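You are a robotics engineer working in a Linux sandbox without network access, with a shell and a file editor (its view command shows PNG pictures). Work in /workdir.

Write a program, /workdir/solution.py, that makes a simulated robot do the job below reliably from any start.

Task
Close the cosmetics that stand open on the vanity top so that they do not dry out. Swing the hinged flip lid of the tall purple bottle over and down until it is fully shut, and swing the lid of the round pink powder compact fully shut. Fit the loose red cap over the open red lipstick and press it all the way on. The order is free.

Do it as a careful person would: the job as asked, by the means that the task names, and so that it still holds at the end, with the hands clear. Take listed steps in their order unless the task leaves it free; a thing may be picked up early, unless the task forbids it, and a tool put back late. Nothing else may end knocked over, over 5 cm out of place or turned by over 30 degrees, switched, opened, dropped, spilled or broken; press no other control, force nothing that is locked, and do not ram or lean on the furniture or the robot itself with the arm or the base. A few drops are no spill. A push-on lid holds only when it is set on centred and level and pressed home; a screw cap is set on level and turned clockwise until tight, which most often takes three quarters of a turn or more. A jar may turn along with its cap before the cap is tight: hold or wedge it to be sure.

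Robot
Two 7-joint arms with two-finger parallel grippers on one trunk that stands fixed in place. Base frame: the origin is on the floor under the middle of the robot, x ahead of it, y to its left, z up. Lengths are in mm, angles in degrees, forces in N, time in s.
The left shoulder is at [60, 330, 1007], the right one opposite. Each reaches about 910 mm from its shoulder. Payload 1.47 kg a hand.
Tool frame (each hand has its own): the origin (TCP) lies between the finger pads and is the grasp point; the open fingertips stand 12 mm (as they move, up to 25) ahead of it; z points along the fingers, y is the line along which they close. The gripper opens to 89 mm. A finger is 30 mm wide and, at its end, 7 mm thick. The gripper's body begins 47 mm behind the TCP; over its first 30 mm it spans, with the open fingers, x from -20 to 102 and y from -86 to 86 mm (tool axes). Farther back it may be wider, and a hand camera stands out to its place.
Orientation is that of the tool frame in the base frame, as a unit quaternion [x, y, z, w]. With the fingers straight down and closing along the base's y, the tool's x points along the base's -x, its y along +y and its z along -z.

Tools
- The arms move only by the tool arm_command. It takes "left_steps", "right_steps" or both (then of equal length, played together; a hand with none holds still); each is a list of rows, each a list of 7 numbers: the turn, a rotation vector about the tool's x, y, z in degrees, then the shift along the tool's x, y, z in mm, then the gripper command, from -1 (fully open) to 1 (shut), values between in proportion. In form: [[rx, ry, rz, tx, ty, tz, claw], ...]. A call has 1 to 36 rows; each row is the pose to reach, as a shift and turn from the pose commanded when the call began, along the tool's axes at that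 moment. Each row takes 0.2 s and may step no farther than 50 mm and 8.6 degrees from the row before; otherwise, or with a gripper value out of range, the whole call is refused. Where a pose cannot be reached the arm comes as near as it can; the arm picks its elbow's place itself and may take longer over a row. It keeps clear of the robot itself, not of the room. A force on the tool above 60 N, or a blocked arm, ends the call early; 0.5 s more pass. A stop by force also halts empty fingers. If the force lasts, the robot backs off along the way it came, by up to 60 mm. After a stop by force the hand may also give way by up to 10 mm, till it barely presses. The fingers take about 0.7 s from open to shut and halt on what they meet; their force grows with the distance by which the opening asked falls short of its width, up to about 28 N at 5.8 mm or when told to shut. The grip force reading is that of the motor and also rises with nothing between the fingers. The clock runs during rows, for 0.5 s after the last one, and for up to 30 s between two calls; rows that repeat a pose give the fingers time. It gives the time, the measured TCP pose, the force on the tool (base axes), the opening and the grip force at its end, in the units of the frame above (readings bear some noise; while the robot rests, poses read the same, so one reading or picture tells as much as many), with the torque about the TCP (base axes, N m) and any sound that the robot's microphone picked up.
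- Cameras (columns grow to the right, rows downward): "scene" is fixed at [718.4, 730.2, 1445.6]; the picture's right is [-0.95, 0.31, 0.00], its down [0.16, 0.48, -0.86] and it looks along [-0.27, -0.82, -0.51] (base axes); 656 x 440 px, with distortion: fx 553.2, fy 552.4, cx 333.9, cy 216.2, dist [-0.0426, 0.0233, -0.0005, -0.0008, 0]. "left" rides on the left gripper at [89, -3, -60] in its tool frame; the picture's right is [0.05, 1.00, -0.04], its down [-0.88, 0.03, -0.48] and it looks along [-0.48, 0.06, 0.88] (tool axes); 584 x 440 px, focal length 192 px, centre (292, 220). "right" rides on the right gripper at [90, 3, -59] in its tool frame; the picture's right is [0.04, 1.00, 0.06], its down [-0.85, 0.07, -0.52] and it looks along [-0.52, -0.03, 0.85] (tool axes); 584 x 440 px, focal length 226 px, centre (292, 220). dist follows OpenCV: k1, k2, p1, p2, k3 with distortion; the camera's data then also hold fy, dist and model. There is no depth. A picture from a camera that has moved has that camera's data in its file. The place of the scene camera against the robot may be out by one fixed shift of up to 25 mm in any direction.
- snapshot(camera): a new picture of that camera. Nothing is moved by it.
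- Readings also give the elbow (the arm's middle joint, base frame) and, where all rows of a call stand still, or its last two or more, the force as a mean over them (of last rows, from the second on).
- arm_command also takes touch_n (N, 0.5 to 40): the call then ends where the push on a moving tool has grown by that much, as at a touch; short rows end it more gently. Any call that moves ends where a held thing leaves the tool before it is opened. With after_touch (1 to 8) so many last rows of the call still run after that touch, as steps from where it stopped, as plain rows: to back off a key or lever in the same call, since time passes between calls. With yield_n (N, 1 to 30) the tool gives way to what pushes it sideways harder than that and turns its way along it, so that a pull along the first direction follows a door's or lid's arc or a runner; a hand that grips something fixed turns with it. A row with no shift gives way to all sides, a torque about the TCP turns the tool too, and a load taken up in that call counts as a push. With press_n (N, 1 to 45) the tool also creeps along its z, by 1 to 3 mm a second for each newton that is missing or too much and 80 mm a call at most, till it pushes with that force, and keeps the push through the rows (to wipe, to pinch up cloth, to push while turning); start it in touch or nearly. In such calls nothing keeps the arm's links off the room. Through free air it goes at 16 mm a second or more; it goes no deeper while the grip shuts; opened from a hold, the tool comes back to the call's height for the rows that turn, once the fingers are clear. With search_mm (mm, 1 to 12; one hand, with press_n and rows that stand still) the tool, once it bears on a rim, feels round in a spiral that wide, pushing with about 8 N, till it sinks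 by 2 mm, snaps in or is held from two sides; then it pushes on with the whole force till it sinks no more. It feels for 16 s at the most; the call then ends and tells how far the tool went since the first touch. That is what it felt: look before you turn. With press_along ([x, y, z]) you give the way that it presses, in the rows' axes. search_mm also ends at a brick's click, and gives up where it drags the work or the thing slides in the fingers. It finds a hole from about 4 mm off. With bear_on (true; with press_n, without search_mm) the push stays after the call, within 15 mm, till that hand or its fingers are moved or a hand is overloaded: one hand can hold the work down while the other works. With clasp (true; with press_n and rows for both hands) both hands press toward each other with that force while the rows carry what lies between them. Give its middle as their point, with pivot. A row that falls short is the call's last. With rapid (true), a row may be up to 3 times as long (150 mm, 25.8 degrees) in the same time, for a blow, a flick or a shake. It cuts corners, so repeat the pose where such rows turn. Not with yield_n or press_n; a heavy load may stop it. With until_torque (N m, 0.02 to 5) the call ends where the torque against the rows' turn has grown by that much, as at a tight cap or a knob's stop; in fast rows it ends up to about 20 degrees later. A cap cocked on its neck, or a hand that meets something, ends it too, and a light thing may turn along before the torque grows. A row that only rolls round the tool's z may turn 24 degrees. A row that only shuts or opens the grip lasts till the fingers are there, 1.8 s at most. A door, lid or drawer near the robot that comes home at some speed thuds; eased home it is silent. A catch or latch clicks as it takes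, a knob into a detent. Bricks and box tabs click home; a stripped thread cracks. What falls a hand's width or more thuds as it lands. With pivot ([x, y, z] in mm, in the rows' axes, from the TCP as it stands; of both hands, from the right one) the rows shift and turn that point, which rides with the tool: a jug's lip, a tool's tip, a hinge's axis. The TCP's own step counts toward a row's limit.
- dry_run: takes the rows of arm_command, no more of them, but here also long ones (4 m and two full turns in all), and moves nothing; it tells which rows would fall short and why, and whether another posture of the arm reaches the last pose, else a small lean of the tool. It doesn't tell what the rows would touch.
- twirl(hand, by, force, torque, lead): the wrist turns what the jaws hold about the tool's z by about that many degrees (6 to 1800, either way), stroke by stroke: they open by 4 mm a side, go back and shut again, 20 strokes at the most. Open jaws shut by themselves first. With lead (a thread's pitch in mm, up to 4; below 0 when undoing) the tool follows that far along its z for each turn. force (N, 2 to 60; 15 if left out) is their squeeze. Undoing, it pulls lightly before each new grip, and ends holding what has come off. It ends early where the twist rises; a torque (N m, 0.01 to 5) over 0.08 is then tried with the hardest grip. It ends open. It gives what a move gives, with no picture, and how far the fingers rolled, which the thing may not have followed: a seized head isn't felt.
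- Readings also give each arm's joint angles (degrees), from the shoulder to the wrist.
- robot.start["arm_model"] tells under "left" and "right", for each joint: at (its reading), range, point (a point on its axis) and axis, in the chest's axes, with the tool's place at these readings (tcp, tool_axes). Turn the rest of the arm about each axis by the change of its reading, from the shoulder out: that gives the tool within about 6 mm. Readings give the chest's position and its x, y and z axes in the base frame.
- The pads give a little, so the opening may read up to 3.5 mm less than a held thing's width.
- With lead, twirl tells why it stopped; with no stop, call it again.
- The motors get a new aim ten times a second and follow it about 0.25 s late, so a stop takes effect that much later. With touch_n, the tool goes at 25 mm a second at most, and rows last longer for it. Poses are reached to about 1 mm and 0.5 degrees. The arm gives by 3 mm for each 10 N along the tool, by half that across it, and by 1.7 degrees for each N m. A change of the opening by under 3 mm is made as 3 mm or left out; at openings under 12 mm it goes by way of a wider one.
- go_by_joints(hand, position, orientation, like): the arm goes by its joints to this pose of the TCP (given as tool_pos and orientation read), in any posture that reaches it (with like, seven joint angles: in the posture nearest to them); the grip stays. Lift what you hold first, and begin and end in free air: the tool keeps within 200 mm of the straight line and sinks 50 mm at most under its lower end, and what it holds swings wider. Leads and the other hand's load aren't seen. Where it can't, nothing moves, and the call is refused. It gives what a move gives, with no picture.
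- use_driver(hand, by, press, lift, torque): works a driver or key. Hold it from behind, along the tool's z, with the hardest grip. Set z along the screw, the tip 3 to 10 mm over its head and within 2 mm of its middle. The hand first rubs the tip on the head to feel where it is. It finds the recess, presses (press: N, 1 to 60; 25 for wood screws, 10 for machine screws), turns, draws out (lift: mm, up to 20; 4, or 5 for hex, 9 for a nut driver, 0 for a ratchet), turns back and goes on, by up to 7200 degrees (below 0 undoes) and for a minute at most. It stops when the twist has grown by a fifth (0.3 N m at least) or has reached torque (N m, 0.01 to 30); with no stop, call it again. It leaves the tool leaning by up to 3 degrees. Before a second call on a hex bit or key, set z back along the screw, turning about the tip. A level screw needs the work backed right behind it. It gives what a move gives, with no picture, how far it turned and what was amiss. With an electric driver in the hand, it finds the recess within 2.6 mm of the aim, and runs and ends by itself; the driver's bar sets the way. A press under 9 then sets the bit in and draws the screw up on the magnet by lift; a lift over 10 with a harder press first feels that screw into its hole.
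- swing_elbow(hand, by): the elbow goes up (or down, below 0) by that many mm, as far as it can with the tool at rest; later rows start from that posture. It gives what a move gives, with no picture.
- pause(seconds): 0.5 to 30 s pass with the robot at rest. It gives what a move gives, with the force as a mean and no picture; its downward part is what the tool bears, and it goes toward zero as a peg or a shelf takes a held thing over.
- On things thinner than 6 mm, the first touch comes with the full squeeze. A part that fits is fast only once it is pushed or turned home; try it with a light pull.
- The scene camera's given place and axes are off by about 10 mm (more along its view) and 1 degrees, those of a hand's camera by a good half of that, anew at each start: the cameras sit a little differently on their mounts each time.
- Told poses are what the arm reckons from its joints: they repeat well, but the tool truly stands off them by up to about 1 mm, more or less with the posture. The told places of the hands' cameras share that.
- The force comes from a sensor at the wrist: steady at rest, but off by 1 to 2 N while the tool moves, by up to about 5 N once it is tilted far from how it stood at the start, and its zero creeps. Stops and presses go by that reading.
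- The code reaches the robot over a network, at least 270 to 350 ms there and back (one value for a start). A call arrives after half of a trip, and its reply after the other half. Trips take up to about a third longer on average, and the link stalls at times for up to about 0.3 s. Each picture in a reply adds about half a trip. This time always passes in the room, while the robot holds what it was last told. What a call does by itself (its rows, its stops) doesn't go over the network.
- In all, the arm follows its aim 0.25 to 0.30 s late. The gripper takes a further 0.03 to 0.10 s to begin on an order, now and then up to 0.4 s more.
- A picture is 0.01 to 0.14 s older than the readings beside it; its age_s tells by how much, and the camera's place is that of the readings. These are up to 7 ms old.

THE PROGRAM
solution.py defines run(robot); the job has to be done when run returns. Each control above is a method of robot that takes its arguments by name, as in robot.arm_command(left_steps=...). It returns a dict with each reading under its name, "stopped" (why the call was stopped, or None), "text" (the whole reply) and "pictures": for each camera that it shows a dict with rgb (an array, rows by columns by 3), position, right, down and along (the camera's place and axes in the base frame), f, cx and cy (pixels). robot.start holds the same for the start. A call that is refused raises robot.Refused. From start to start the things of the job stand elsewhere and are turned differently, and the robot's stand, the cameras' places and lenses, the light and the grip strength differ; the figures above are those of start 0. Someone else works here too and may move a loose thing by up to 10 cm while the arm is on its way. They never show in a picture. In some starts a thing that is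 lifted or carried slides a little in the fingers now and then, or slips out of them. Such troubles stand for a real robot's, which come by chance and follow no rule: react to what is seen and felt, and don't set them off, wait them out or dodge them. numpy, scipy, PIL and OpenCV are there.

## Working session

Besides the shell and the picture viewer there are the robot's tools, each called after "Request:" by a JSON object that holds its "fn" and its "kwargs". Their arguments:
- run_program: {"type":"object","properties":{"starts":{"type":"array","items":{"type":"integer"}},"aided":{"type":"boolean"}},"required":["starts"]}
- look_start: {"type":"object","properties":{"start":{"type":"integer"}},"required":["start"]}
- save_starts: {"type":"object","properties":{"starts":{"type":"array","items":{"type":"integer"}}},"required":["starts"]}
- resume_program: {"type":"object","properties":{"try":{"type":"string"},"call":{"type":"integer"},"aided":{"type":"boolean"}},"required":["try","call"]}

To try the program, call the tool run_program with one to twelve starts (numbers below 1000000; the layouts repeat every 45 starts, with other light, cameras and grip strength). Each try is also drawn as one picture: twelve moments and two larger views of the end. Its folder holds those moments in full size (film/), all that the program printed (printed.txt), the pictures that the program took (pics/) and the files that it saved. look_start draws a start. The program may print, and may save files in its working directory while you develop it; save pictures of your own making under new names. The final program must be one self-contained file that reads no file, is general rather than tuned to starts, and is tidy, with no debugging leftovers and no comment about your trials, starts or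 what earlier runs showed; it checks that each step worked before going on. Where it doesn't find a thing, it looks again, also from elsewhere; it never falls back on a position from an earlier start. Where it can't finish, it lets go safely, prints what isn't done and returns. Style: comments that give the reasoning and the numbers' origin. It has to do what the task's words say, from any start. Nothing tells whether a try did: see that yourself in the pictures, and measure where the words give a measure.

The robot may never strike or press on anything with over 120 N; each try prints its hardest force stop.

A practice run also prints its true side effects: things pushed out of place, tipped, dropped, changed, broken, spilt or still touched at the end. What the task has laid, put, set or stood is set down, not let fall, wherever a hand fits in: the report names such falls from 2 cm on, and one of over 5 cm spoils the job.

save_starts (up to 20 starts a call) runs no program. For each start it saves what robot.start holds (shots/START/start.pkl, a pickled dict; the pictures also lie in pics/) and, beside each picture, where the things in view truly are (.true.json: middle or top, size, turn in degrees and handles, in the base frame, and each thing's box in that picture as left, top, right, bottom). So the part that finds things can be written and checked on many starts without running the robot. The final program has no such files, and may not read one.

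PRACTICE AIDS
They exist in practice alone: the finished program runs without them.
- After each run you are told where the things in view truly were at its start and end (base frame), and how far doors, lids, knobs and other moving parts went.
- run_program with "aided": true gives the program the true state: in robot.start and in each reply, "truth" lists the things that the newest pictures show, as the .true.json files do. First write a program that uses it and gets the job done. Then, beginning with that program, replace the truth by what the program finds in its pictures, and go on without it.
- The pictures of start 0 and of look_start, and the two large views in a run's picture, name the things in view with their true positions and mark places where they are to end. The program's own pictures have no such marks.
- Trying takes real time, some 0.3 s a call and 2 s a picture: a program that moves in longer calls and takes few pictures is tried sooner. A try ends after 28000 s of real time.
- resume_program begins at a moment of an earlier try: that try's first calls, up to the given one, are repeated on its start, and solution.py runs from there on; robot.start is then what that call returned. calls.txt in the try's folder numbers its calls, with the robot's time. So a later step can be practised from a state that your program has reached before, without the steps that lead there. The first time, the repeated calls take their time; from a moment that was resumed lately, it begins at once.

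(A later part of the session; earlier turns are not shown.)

View /workdir/runs/028_start39/film.png

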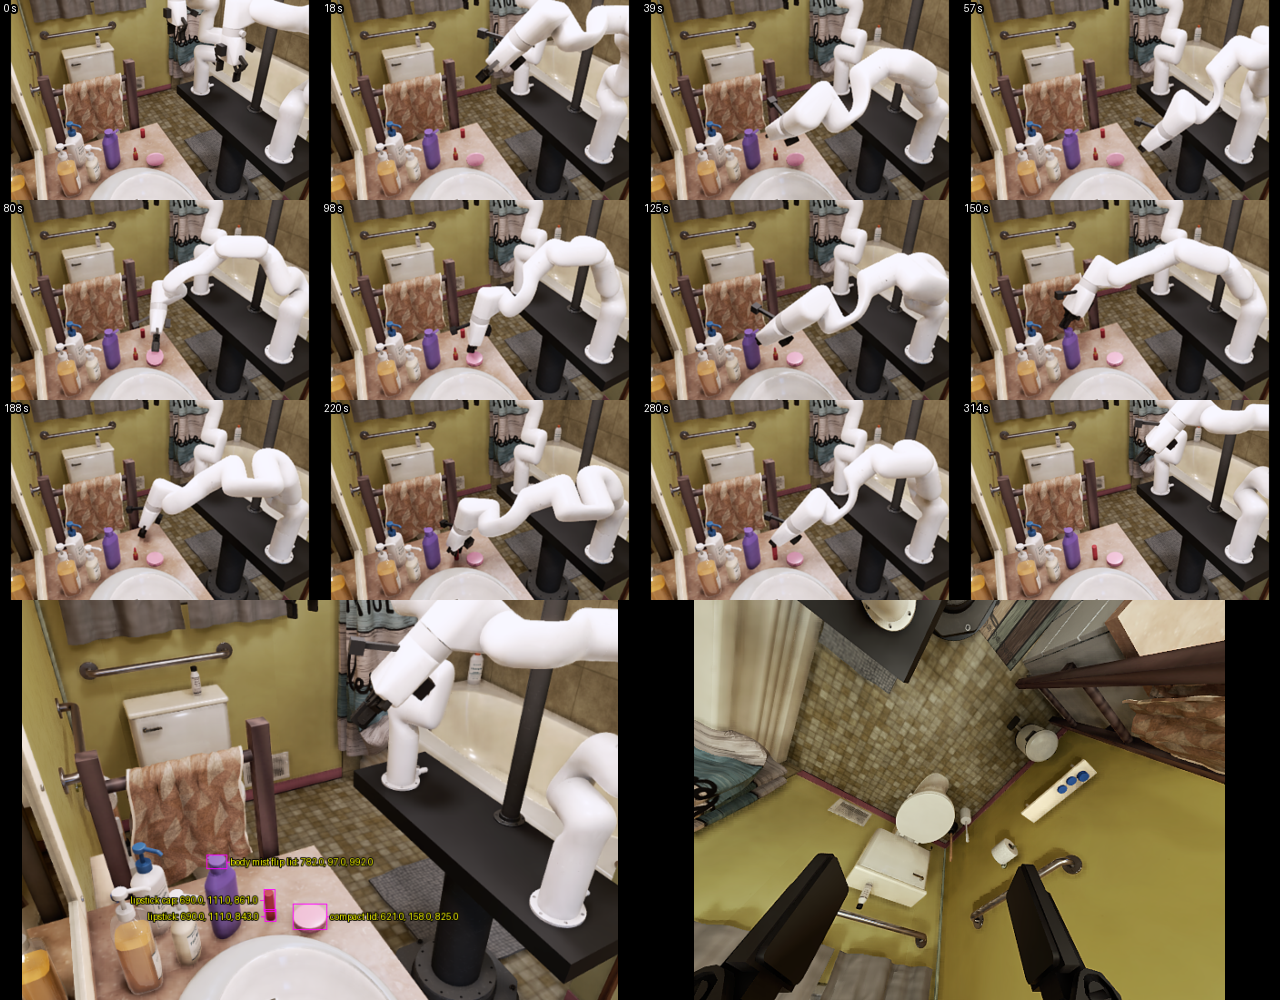

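Request:
{"fn": "run_program", "kwargs": {"starts": [104723,211009,350411,467912,512777,640031,733308,801154,918266,987001]}}

```text
start 104723: the program ran to its end; ended at 304 s after 201 calls; force stops 0; side effects: none; picture: runs/029_start104723/film.png
truly, at the start (base frame, mm): body mist flip lid middle [487.0, 657.0, 1013.0], turned to 119.2 degrees (shut 0.0, open 150.0); compact lid middle [321.0, 538.0, 870.0], turned to 94.2 degrees (shut 0.0, open 120.0); lipstick middle [468.0, 478.0, 855.0], turned 86.0 degrees; hand towel middle [651.0, 504.0, 965.0], its own corners [[709.0, 607.0, 809.0], [559.0, 412.0, 833.0], [597.0, 409.0, 812.0], [747.0, 601.0, 845.0]], 11% lying open; face wash pump middle [508.0, 740.0, 980.0], slid to -0.0 (shut 0.0, open 14.0); lipstick cap middle [447.0, 391.0, 844.0], turned 177.0 degrees; body mist bottle middle [509.0, 640.0, 911.0], turned 53.0 degrees; powder compact middle [325.0, 494.0, 827.0], turned 5.0 degrees
truly, at the end (base frame, mm): body mist flip lid middle [510.0, 639.0, 1004.0], turned to -0.0 degrees (shut 0.0, open 150.0); compact lid middle [324.0, 493.0, 837.0], turned to -0.0 degrees (shut 0.0, open 120.0); lipstick middle [472.0, 479.0, 855.0], turned 85.0 degrees; hand towel middle [651.0, 504.0, 965.0], its own corners [[709.0, 607.0, 809.0], [559.0, 412.0, 833.0], [597.0, 409.0, 812.0], [747.0, 601.0, 845.0]], 11% lying open; face wash pump middle [508.0, 740.0, 980.0], slid to -0.0 (shut 0.0, open 14.0); body mist bottle middle [509.0, 640.0, 911.0], turned 53.0 degrees; daily lotion pump middle [665.0, 758.0, 1024.0], slid to -0.0 (shut 0.0, open 14.0); lipstick cap middle [472.0, 479.0, 872.0], turned 149.0 degrees; hand soap pump middle [537.0, 867.0, 1037.0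], slid to -0.0 (shut 0.0, open 14.0); face wash pump bottle middle [516.0, 741.0, 886.0], turned -82.0 degrees
truly, parts that move: body mist flip lid turns from 0 (shut) to 150 (open) degrees: 119.2 at the start, -0 to 119.2 on the way, -0 at the end; compact lid turns from 0 (shut) to 120 (open) degrees: 94.2 at the start, -0 to 94.2 on the way, -0 at the end; face wash pump slides from 0 (shut) to 14 (open) mm: -0 at the start, -0 to -0 on the way, -0 at the end; daily lotion pump slides from 0 (shut) to 14 (open) mm: -0 at the start, -0 to -0 on the way, -0 at the end; hand soap pump slides from 0 (shut) to 14 (open) mm: -0 at the start, -0 to -0 on the way, -0 at the end; sink faucet lever turns from 0 (shut) to 30 (open) degrees: -0 at the start, -0 to -0 on the way, -0 at the end; sink drain rod slides from 0 (shut) to 16 (open) mm: -0 at the start, -0 to -0 on the way, -0 at the end; far vanity top drawer slides from 0 (shut) to 379 (open) mm: 0 at the start, 0 to 0 on the way, 0 at the end
Setback: the fingers slid before the cap snapped on.
The compact is closed.
The bottle is closed.
The lipstick is closed.

start 211009: the program ran to its end; ended at 300 s after 202 calls; force stops 0; side effects: none; picture: runs/029_start211009/film.png
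truly, at the start (base frame, mm): body mist flip lid middle [773.0, 75.0, 1018.0], turned to 125.2 degrees (shut 0.0, open 150.0); compact lid middle [647.0, 99.0, 871.0], turned to 103.3 degrees (shut 0.0, open 120.0); lipstick middle [591.0, -49.0, 861.0], turned -89.0 degrees; powder compact middle [628.0, 57.0, 833.0], turned -25.0 degrees; lipstick cap middle [656.0, -35.0, 850.0], turned -138.0 degrees
truly, at the end (base frame, mm): body mist flip lid middle [782.0, 46.0, 1010.0], turned to -0.0 degrees (shut 0.0, open 150.0); compact lid middle [629.0, 58.0, 842.0], turned to -0.0 degrees (shut 0.0, open 120.0); lipstick middle [592.0, -49.0, 861.0], turned -90.0 degrees; lipstick cap middle [592.0, -49.0, 879.0], turned -128.0 degrees; powder compact middle [629.0, 58.0, 833.0], turned -25.0 degrees
truly, parts that move: body mist flip lid turns from 0 (shut) to 150 (open) degrees: 125.2 at the start, -0 to 125.2 on the way, -0 at the end; compact lid turns from 0 (shut) to 120 (open) degrees: 103.3 at the start, -0 to 103.9 on the way, -0 at the end; face wash pump slides from 0 (shut) to 14 (open) mm: -0 at the start, -0 to -0 on the way, -0 at the end; far vanity top drawer slides from 0 (shut) to 379 (open) mm: -0 at the start, -0 to -0 on the way, -0 at the end; daily lotion pump slides from 0 (shut) to 14 (open) mm: -0 at the start, -0 to -0 on the way, -0 at the end; sink faucet lever turns from 0 (shut) to 30 (open) degrees: -0 at the start, -0 to -0 on the way, -0 at the end; sink drain rod slides from 0 (shut) to 16 (open) mm: -0 at the start, -0 to -0 on the way, -0 at the end; sink stopper slides from 0 (shut) to 16 (open) mm: 0 at the start, 0 to 0 on the way, 0 at the end
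Setback: the fingers slid before the cap snapped on.
The compact is closed.
The bottle is closed.
The lipstick is closed.

start 350411: the program ran to its end; ended at 244 s after 162 calls; force stops 0; side effects: none; picture: runs/029_start350411/film.png
truly, at the start (base frame, mm): body mist flip lid middle [794.0, 139.0, 1007.0], turned to 138.5 degrees (shut 0.0, open 150.0); compact lid middle [657.0, 217.0, 865.0], turned to 92.1 degrees (shut 0.0, open 120.0); lipstick middle [703.0, 165.0, 853.0], turned 75.0 degrees
truly, at the end (base frame, mm): body mist flip lid middle [819.0, 118.0, 1002.0], turned to -0.0 degrees (shut 0.0, open 150.0); compact lid middle [624.0, 196.0, 834.0], turned to -0.0 degrees (shut 0.0, open 120.0); lipstick middle [706.0, 166.0, 853.0], turned 93.0 degrees; lipstick cap middle [706.0, 166.0, 871.0], turned -146.0 degrees; powder compact middle [624.0, 196.0, 825.0], turned -57.0 degrees
truly, parts that move: body mist flip lid turns from 0 (shut) to 150 (open) degrees: 138.5 at the start, -0 to 138.5 on the way, -0 at the end; compact lid turns from 0 (shut) to 120 (open) degrees: 92.1 at the start, -0 to 93.2 on the way, -0 at the end; face wash pump slides from 0 (shut) to 14 (open) mm: -0 at the start, -0 to -0 on the way, -0 at the end; daily lotion pump slides from 0 (shut) to 14 (open) mm: -0 at the start, -0 to -0 on the way, -0 at the end; far vanity top drawer slides from 0 (shut) to 379 (open) mm: 0 at the start, 0 to 0 on the way, 0 at the end; sink faucet lever turns from 0 (shut) to 30 (open) degrees: -0 at the start, -0 to -0 on the way, -0 at the end; hand soap pump slides from 0 (shut) to 14 (open) mm: -0 at the start, -0 to -0 on the way, -0 at the end; sink drain rod slides from 0 (shut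) to 16 (open) mm: -0 at the start, -0 to -0 on the way, -0 at the end
The compact is closed.
The bottle is closed.
The lipstick is closed.

start 467912: the program ran to its end; ended at 255 s after 169 calls; force stops 0; side effects: none; picture: runs/029_start467912/film.png
truly, at the start (base frame, mm): body mist flip lid middle [803.0, 94.0, 1017.0], turned to 130.0 degrees (shut 0.0, open 150.0); compact lid middle [539.0, 171.0, 873.0], turned to 92.1 degrees (shut 0.0, open 120.0); lipstick middle [625.0, -17.0, 861.0], turned -159.0 degrees; lipstick cap middle [522.0, 5.0, 850.0], turned -178.0 degrees; powder compact middle [562.0, 138.0, 833.0], turned 35.0 degrees
truly, at the end (base frame, mm): body mist flip lid middle [785.0, 69.0, 1010.0], turned to -0.0 degrees (shut 0.0, open 150.0); compact lid middle [563.0, 137.0, 842.0], turned to -0.0 degrees (shut 0.0, open 120.0); lipstick middle [624.0, -17.0, 861.0], turned -160.0 degrees; powder compact middle [563.0, 137.0, 833.0], turned 35.0 degrees; lipstick cap middle [624.0, -17.0, 879.0], turned -174.0 degrees; face wash pump middle [839.0, 123.0, 987.0], slid to -0.0 (shut 0.0, open 14.0)
truly, parts that move: body mist flip lid turns from 0 (shut) to 150 (open) degrees: 130 at the start, -0 to 130 on the way, -0 at the end; compact lid turns from 0 (shut) to 120 (open) degrees: 92.1 at the start, -0 to 92.8 on the way, -0 at the end; face wash pump slides from 0 (shut) to 14 (open) mm: -0 at the start, -0 to -0 on the way, -0 at the end; hand soap pump slides from 0 (shut) to 14 (open) mm: -0 at the start, -0 to -0 on the way, -0 at the end; daily lotion pump slides from 0 (shut) to 14 (open) mm: -0 at the start, -0 to -0 on the way, -0 at the end; sink faucet lever turns from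 0 (shut) to 30 (open) degrees: -0 at the start, -0 to -0 on the way, -0 at the end; far vanity top drawer slides from 0 (shut) to 379 (open) mm: 0 at the start, 0 to 0 on the way, 0 at the end; sink drain rod slides from 0 (shut) to 16 (open) mm: -0 at the start, -0 to -0 on the way, -0 at the end
The compact is closed.
The bottle is closed.
The lipstick is closed.

start 512777: the program ran to its end; ended at 248 s after 169 calls; force stops 0; side effects: none; picture: runs/029_start512777/film.png
truly, at the start (base frame, mm): body mist flip lid middle [803.0, 94.0, 1017.0], turned to 130.0 degrees (shut 0.0, open 150.0); compact lid middle [539.0, 171.0, 873.0], turned to 92.1 degrees (shut 0.0, open 120.0); lipstick middle [625.0, -17.0, 861.0], turned -159.0 degrees; lipstick cap middle [522.0, 5.0, 850.0], turned -178.0 degrees
truly, at the end (base frame, mm): body mist flip lid middle [785.0, 68.0, 1010.0], turned to -0.0 degrees (shut 0.0, open 150.0); compact lid middle [562.0, 141.0, 842.0], turned to -0.0 degrees (shut 0.0, open 120.0); lipstick middle [625.0, -19.0, 861.0], turned -160.0 degrees; lipstick cap middle [625.0, -19.0, 879.0], turned -174.0 degrees; powder compact middle [562.0, 141.0, 833.0], turned 35.0 degrees; face wash pump middle [839.0, 123.0, 987.0], slid to -0.0 (shut 0.0, open 14.0); hand towel middle [773.0, -80.0, 971.0], its own corners [[886.0, -48.0, 815.0], [642.0, -80.0, 839.0], [667.0, -109.0, 818.0], [909.0, -80.0, 851.0]], 11% lying open
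truly, parts that move: body mist flip lid turns from 0 (shut) to 150 (open) degrees: 130 at the start, -0 to 130 on the way, -0 at the end; compact lid turns from 0 (shut) to 120 (open) degrees: 92.1 at the start, -0 to 92.6 on the way, -0 at the end; face wash pump slides from 0 (shut) to 14 (open) mm: -0 at the start, -0 to -0 on the way, -0 at the end; hand soap pump slides from 0 (shut) to 14 (open) mm: -0 at the start, -0 to -0 on the way, -0 at the end; daily lotion pump slides from 0 (shut) to 14 (open) mm: -0 at the start, -0 to -0 on the way, -0 at the end; far vanity top drawer slides from 0 (shut) to 379 (open) mm: 0 at the start, 0 to 0 on the way, 0 at the end; sink faucet lever turns from 0 (shut) to 30 (open) degrees: -0 at the start, -0 to -0 on the way, -0 at the end; sink drain rod slides from 0 (shut) to 16 (open) mm: -0 at the start, -0 to -0 on the way, -0 at the end
The compact is closed.
The bottle is closed.
The lipstick is closed.

start 640031: the program ran to its end; ended at 262 s after 171 calls; force stops 0; side effects: none; picture: runs/029_start640031/film.png
truly, at the start (base frame, mm): body mist flip lid middle [794.0, 139.0, 1007.0], turned to 138.5 degrees (shut 0.0, open 150.0); compact lid middle [657.0, 217.0, 865.0], turned to 92.1 degrees (shut 0.0, open 120.0); lipstick middle [703.0, 165.0, 853.0], turned 75.0 degrees
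truly, at the end (base frame, mm): body mist flip lid middle [819.0, 118.0, 1002.0], turned to -0.0 degrees (shut 0.0, open 150.0); compact lid middle [624.0, 197.0, 834.0], turned to -0.0 degrees (shut 0.0, open 120.0); lipstick middle [704.0, 164.0, 853.0], turned 74.0 degrees; lipstick cap middle [704.0, 164.0, 871.0], turned -164.0 degrees; powder compact middle [624.0, 197.0, 825.0], turned -57.0 degrees
truly, parts that move: body mist flip lid turns from 0 (shut) to 150 (open) degrees: 138.5 at the start, -0 to 138.5 on the way, -0 at the end; compact lid turns from 0 (shut) to 120 (open) degrees: 92.1 at the start, -0 to 92.5 on the way, -0 at the end; face wash pump slides from 0 (shut) to 14 (open) mm: -0 at the start, -0 to -0 on the way, -0 at the end; daily lotion pump slides from 0 (shut) to 14 (open) mm: -0 at the start, -0 to -0 on the way, -0 at the end; far vanity top drawer slides from 0 (shut) to 379 (open) mm: 0 at the start, 0 to 0 on the way, 0 at the end; sink faucet lever turns from 0 (shut) to 30 (open) degrees: -0 at the start, -0 to -0 on the way, -0 at the end; hand soap pump slides from 0 (shut) to 14 (open) mm: -0 at the start, -0 to -0 on the way, -0 at the end; sink drain rod slides from 0 (shut) to 16 (open) mm: -0 at the start, -0 to -0 on the way, -0 at the end
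The compact is closed.
The bottle is closed.
The lipstick is closed.

start 733308: the program ran to its end; ended at 250 s after 168 calls; force stops 0; side effects: none; picture: runs/029_start733308/film.png
truly, at the start (base frame, mm): body mist flip lid middle [807.0, 49.0, 1015.0], turned to 130.0 degrees (shut 0.0, open 150.0); compact lid middle [624.0, 205.0, 870.0], turned to 91.3 degrees (shut 0.0, open 120.0); lipstick middle [677.0, 128.0, 859.0], turned 47.0 degrees
truly, at the end (base frame, mm): body mist flip lid middle [808.0, 17.0, 1008.0], turned to -0.0 degrees (shut 0.0, open 150.0); compact lid middle [604.0, 171.0, 840.0], turned to -0.0 degrees (shut 0.0, open 120.0); lipstick middle [677.0, 128.0, 859.0], turned 46.0 degrees; lipstick cap middle [677.0, 128.0, 876.0], turned 178.0 degrees; powder compact middle [604.0, 171.0, 831.0], turned -31.0 degrees; face wash pump middle [844.0, 93.0, 984.0], slid to -0.0 (shut 0.0, open 14.0)
truly, parts that move: body mist flip lid turns from 0 (shut) to 150 (open) degrees: 130 at the start, -0 to 130 on the way, -0 at the end; compact lid turns from 0 (shut) to 120 (open) degrees: 91.3 at the start, -0 to 91.3 on the way, -0 at the end; face wash pump slides from 0 (shut) to 14 (open) mm: -0 at the start, -0 to -0 on the way, -0 at the end; hand soap pump slides from 0 (shut) to 14 (open) mm: -0 at the start, -0 to -0 on the way, -0 at the end; daily lotion pump slides from 0 (shut) to 14 (open) mm: -0 at the start, -0 to -0 on the way, -0 at the end; far vanity top drawer slides from 0 (shut) to 379 (open) mm: 0 at the start, 0 to 0 on the way, 0 at the end; sink faucet lever turns from 0 (shut) to 30 (open) degrees: -0 at the start, -0 to -0 on the way, -0 at the end; sink drain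 rod slides from 0 (shut) to 16 (open) mm: -0 at the start, -0 to -0 on the way, -0 at the end
The compact is closed.
The bottle is closed.
The lipstick is closed.

start 801154: the program ran to its end; ended at 255 s after 161 calls; force stops 0; side effects: none; picture: runs/029_start801154/film.png
truly, at the start (base frame, mm): body mist flip lid middle [768.0, 70.0, 1003.0], turned to 140.1 degrees (shut 0.0, open 150.0); compact lid middle [594.0, 222.0, 861.0], turned to 100.0 degrees (shut 0.0, open 120.0); lipstick middle [677.0, 70.0, 850.0], turned -121.0 degrees
truly, at the end (base frame, mm): body mist flip lid middle [783.0, 41.0, 999.0], turned to -0.0 degrees (shut 0.0, open 150.0); compact lid middle [629.0, 192.0, 831.0], turned to -0.0 degrees (shut 0.0, open 120.0); lipstick middle [678.0, 69.0, 850.0], turned -123.0 degrees; lipstick cap middle [678.0, 69.0, 867.0], turned -168.0 degrees
truly, parts that move: body mist flip lid turns from 0 (shut) to 150 (open) degrees: 140.1 at the start, -0 to 140.1 on the way, -0 at the end; compact lid turns from 0 (shut) to 120 (open) degrees: 100 at the start, 0 to 100.2 on the way, -0 at the end; face wash pump slides from 0 (shut) to 14 (open) mm: -0 at the start, -0 to -0 on the way, -0 at the end; daily lotion pump slides from 0 (shut) to 14 (open) mm: -0 at the start, -0 to -0 on the way, -0 at the end; far vanity top drawer slides from 0 (shut) to 379 (open) mm: 0 at the start, 0 to 0 on the way, 0 at the end; hand soap pump slides from 0 (shut) to 14 (open) mm: -0 at the start, -0 to -0 on the way, -0 at the end; sink faucet lever turns from 0 (shut) to 30 (open) degrees: -0 at the start, -0 to -0 on the way, -0 at the end; sink drain rod slides from 0 (shut) to 16 (open) mm: -0 at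 the start, -0 to -0 on the way, -0 at the end
The compact is closed.
The bottle is closed.
The lipstick is closed.

start 918266: the program ran to its end; ended at 321 s after 207 calls; force stops 0; side effects: none; picture: runs/029_start918266/film.png
truly, at the start (base frame, mm): body mist flip lid middle [794.0, 139.0, 1007.0], turned to 138.5 degrees (shut 0.0, open 150.0); compact lid middle [657.0, 217.0, 865.0], turned to 92.1 degrees (shut 0.0, open 120.0); lipstick middle [703.0, 165.0, 853.0], turned 75.0 degrees
truly, at the end (base frame, mm): body mist flip lid middle [819.0, 118.0, 1002.0], turned to -0.0 degrees (shut 0.0, open 150.0); compact lid middle [624.0, 196.0, 834.0], turned to -0.0 degrees (shut 0.0, open 120.0); lipstick middle [703.0, 164.0, 853.0], turned 76.0 degrees; lipstick cap middle [703.0, 164.0, 871.0], turned -158.0 degrees; powder compact middle [624.0, 196.0, 825.0], turned -57.0 degrees
truly, parts that move: body mist flip lid turns from 0 (shut) to 150 (open) degrees: 138.5 at the start, -0 to 138.5 on the way, -0 at the end; compact lid turns from 0 (shut) to 120 (open) degrees: 92.1 at the start, -0 to 92.4 on the way, -0 at the end; face wash pump slides from 0 (shut) to 14 (open) mm: -0 at the start, -0 to -0 on the way, -0 at the end; far vanity top drawer slides from 0 (shut) to 379 (open) mm: 0 at the start, 0 to 0 on the way, 0 at the end; daily lotion pump slides from 0 (shut) to 14 (open) mm: -0 at the start, -0 to -0 on the way, -0 at the end; sink faucet lever turns from 0 (shut) to 30 (open) degrees: -0 at the start, -0 to -0 on the way, -0 at the end; hand soap pump slides from 0 (shut) to 14 (open) mm: -0 at the start, -0 to -0 on the way, -0 at the end; sink drain rod slides from 0 (shut) to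 16 (open) mm: -0 at the start, -0 to -0 on the way, -0 at the end
Setback: the fingers slid before the cap snapped on.
The compact is closed.
The bottle is closed.
The lipstick is closed.

start 987001: the program ran to its end; ended at 256 s after 171 calls; force stops 0; side effects: none; picture: runs/029_start987001/film.png
truly, at the start (base frame, mm): body mist flip lid middle [689.0, 113.0, 1009.0], turned to 122.0 degrees (shut 0.0, open 150.0); compact lid middle [468.0, 213.0, 862.0], turned to 105.7 degrees (shut 0.0, open 120.0); lipstick middle [582.0, 49.0, 851.0], turned -108.0 degrees; powder compact middle [509.0, 184.0, 823.0], turned 54.0 degrees; lipstick cap middle [534.0, -49.0, 840.0], turned 147.0 degrees
truly, at the end (base frame, mm): body mist flip lid middle [697.0, 85.0, 1000.0], turned to -0.0 degrees (shut 0.0, open 150.0); compact lid middle [509.0, 184.0, 833.0], turned to -0.0 degrees (shut 0.0, open 120.0); lipstick middle [582.0, 48.0, 851.0], turned -108.0 degrees; lipstick cap middle [582.0, 48.0, 868.0], turned 125.0 degrees; body mist bottle middle [697.0, 85.0, 907.0], turned 16.0 degrees; face wash pump middle [807.0, 175.0, 976.0], slid to -0.0 (shut 0.0, open 14.0); powder compact middle [509.0, 184.0, 823.0], turned 53.0 degrees
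truly, parts that move: body mist flip lid turns from 0 (shut) to 150 (open) degrees: 122 at the start, -0 to 122 on the way, -0 at the end; compact lid turns from 0 (shut) to 120 (open) degrees: 105.7 at the start, -0 to 105.9 on the way, -0 at the end; face wash pump slides from 0 (shut) to 14 (open) mm: -0 at the start, -0 to -0 on the way, -0 at the end; hand soap pump slides from 0 (shut) to 14 (open) mm: -0 at the start, -0 to -0 on the way, -0 at the end; daily lotion pump slides from 0 (shut) to 14 (open) mm: -0 at the start, -0 to -0 on the way, -0 at the end; sink faucet lever turns from 0 (shut) to 30 (open) degrees: -0 at the start, -0 to -0 on the way, -0 at the end; far vanity top drawer slides from 0 (shut) to 379 (open) mm: 0 at the start, 0 to 0 on the way, 0 at the end; sink drain rod slides from 0 (shut) to 16 (open) mm: -0 at the start, -0 to -0 on the way, -0 at the end
The compact is closed.
The bottle is closed.
The lipstick is closed.
```

View /workdir/runs/029_start350411/film.png

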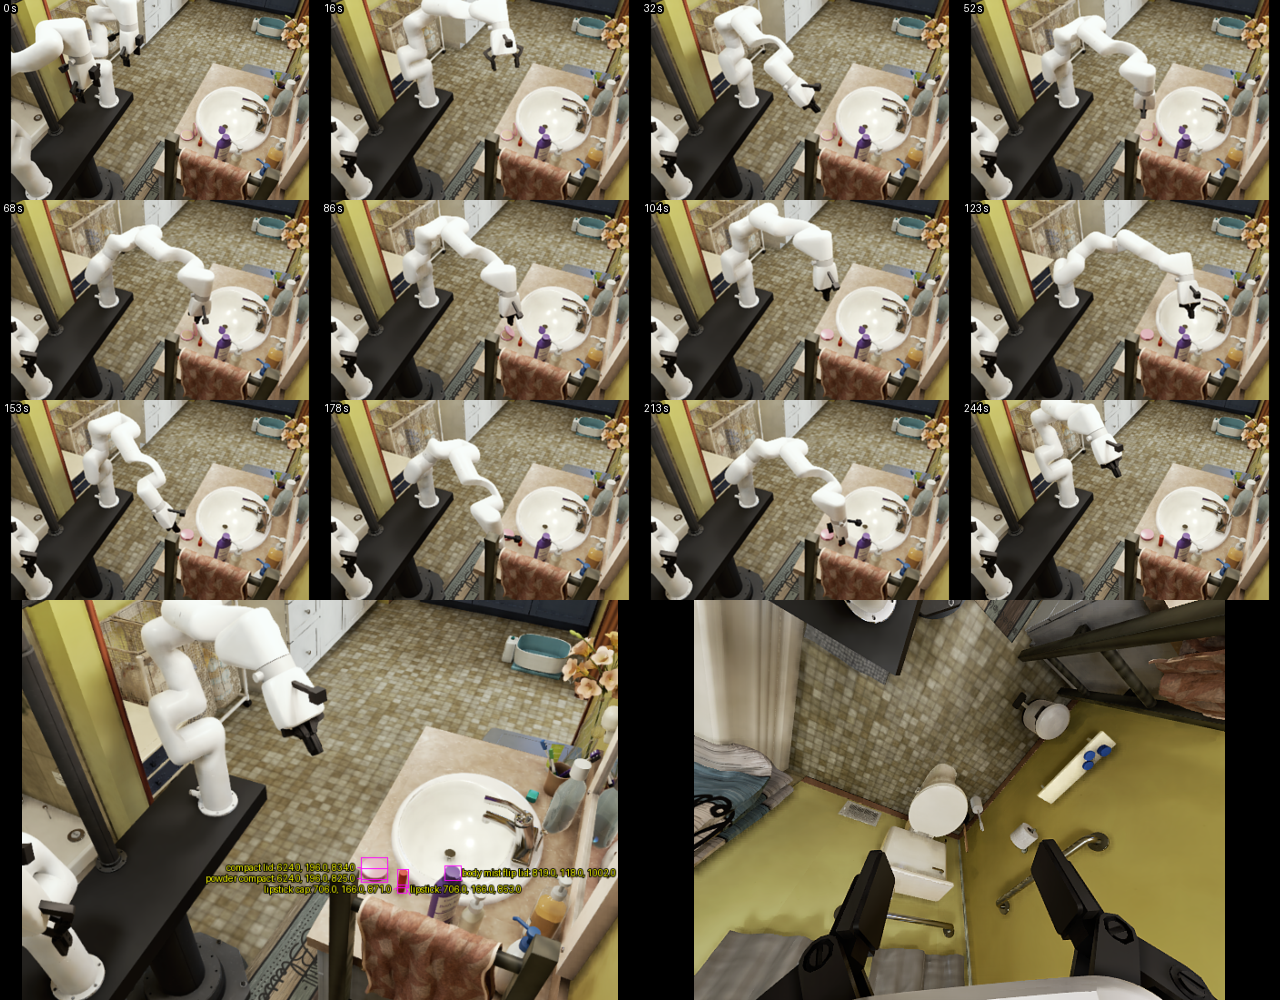

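```bash
cd /workdir && md5sum solution.py runs/029_start350411/solution.py runs/028_start38/solution.py && cat runs/02[89]_start*/printed.txt | sort | uniq -c
```

```text
4cf76480be7ec90742d33615575d1a8f  solution.py
4cf76480be7ec90742d33615575d1a8f  runs/029_start350411/solution.py
4cf76480be7ec90742d33615575d1a8f  runs/028_start38/solution.py
      5 Setback: the fingers slid before the cap snapped on.
     17 The bottle is closed.
     17 The compact is closed.
     17 The lipstick is closed.
```

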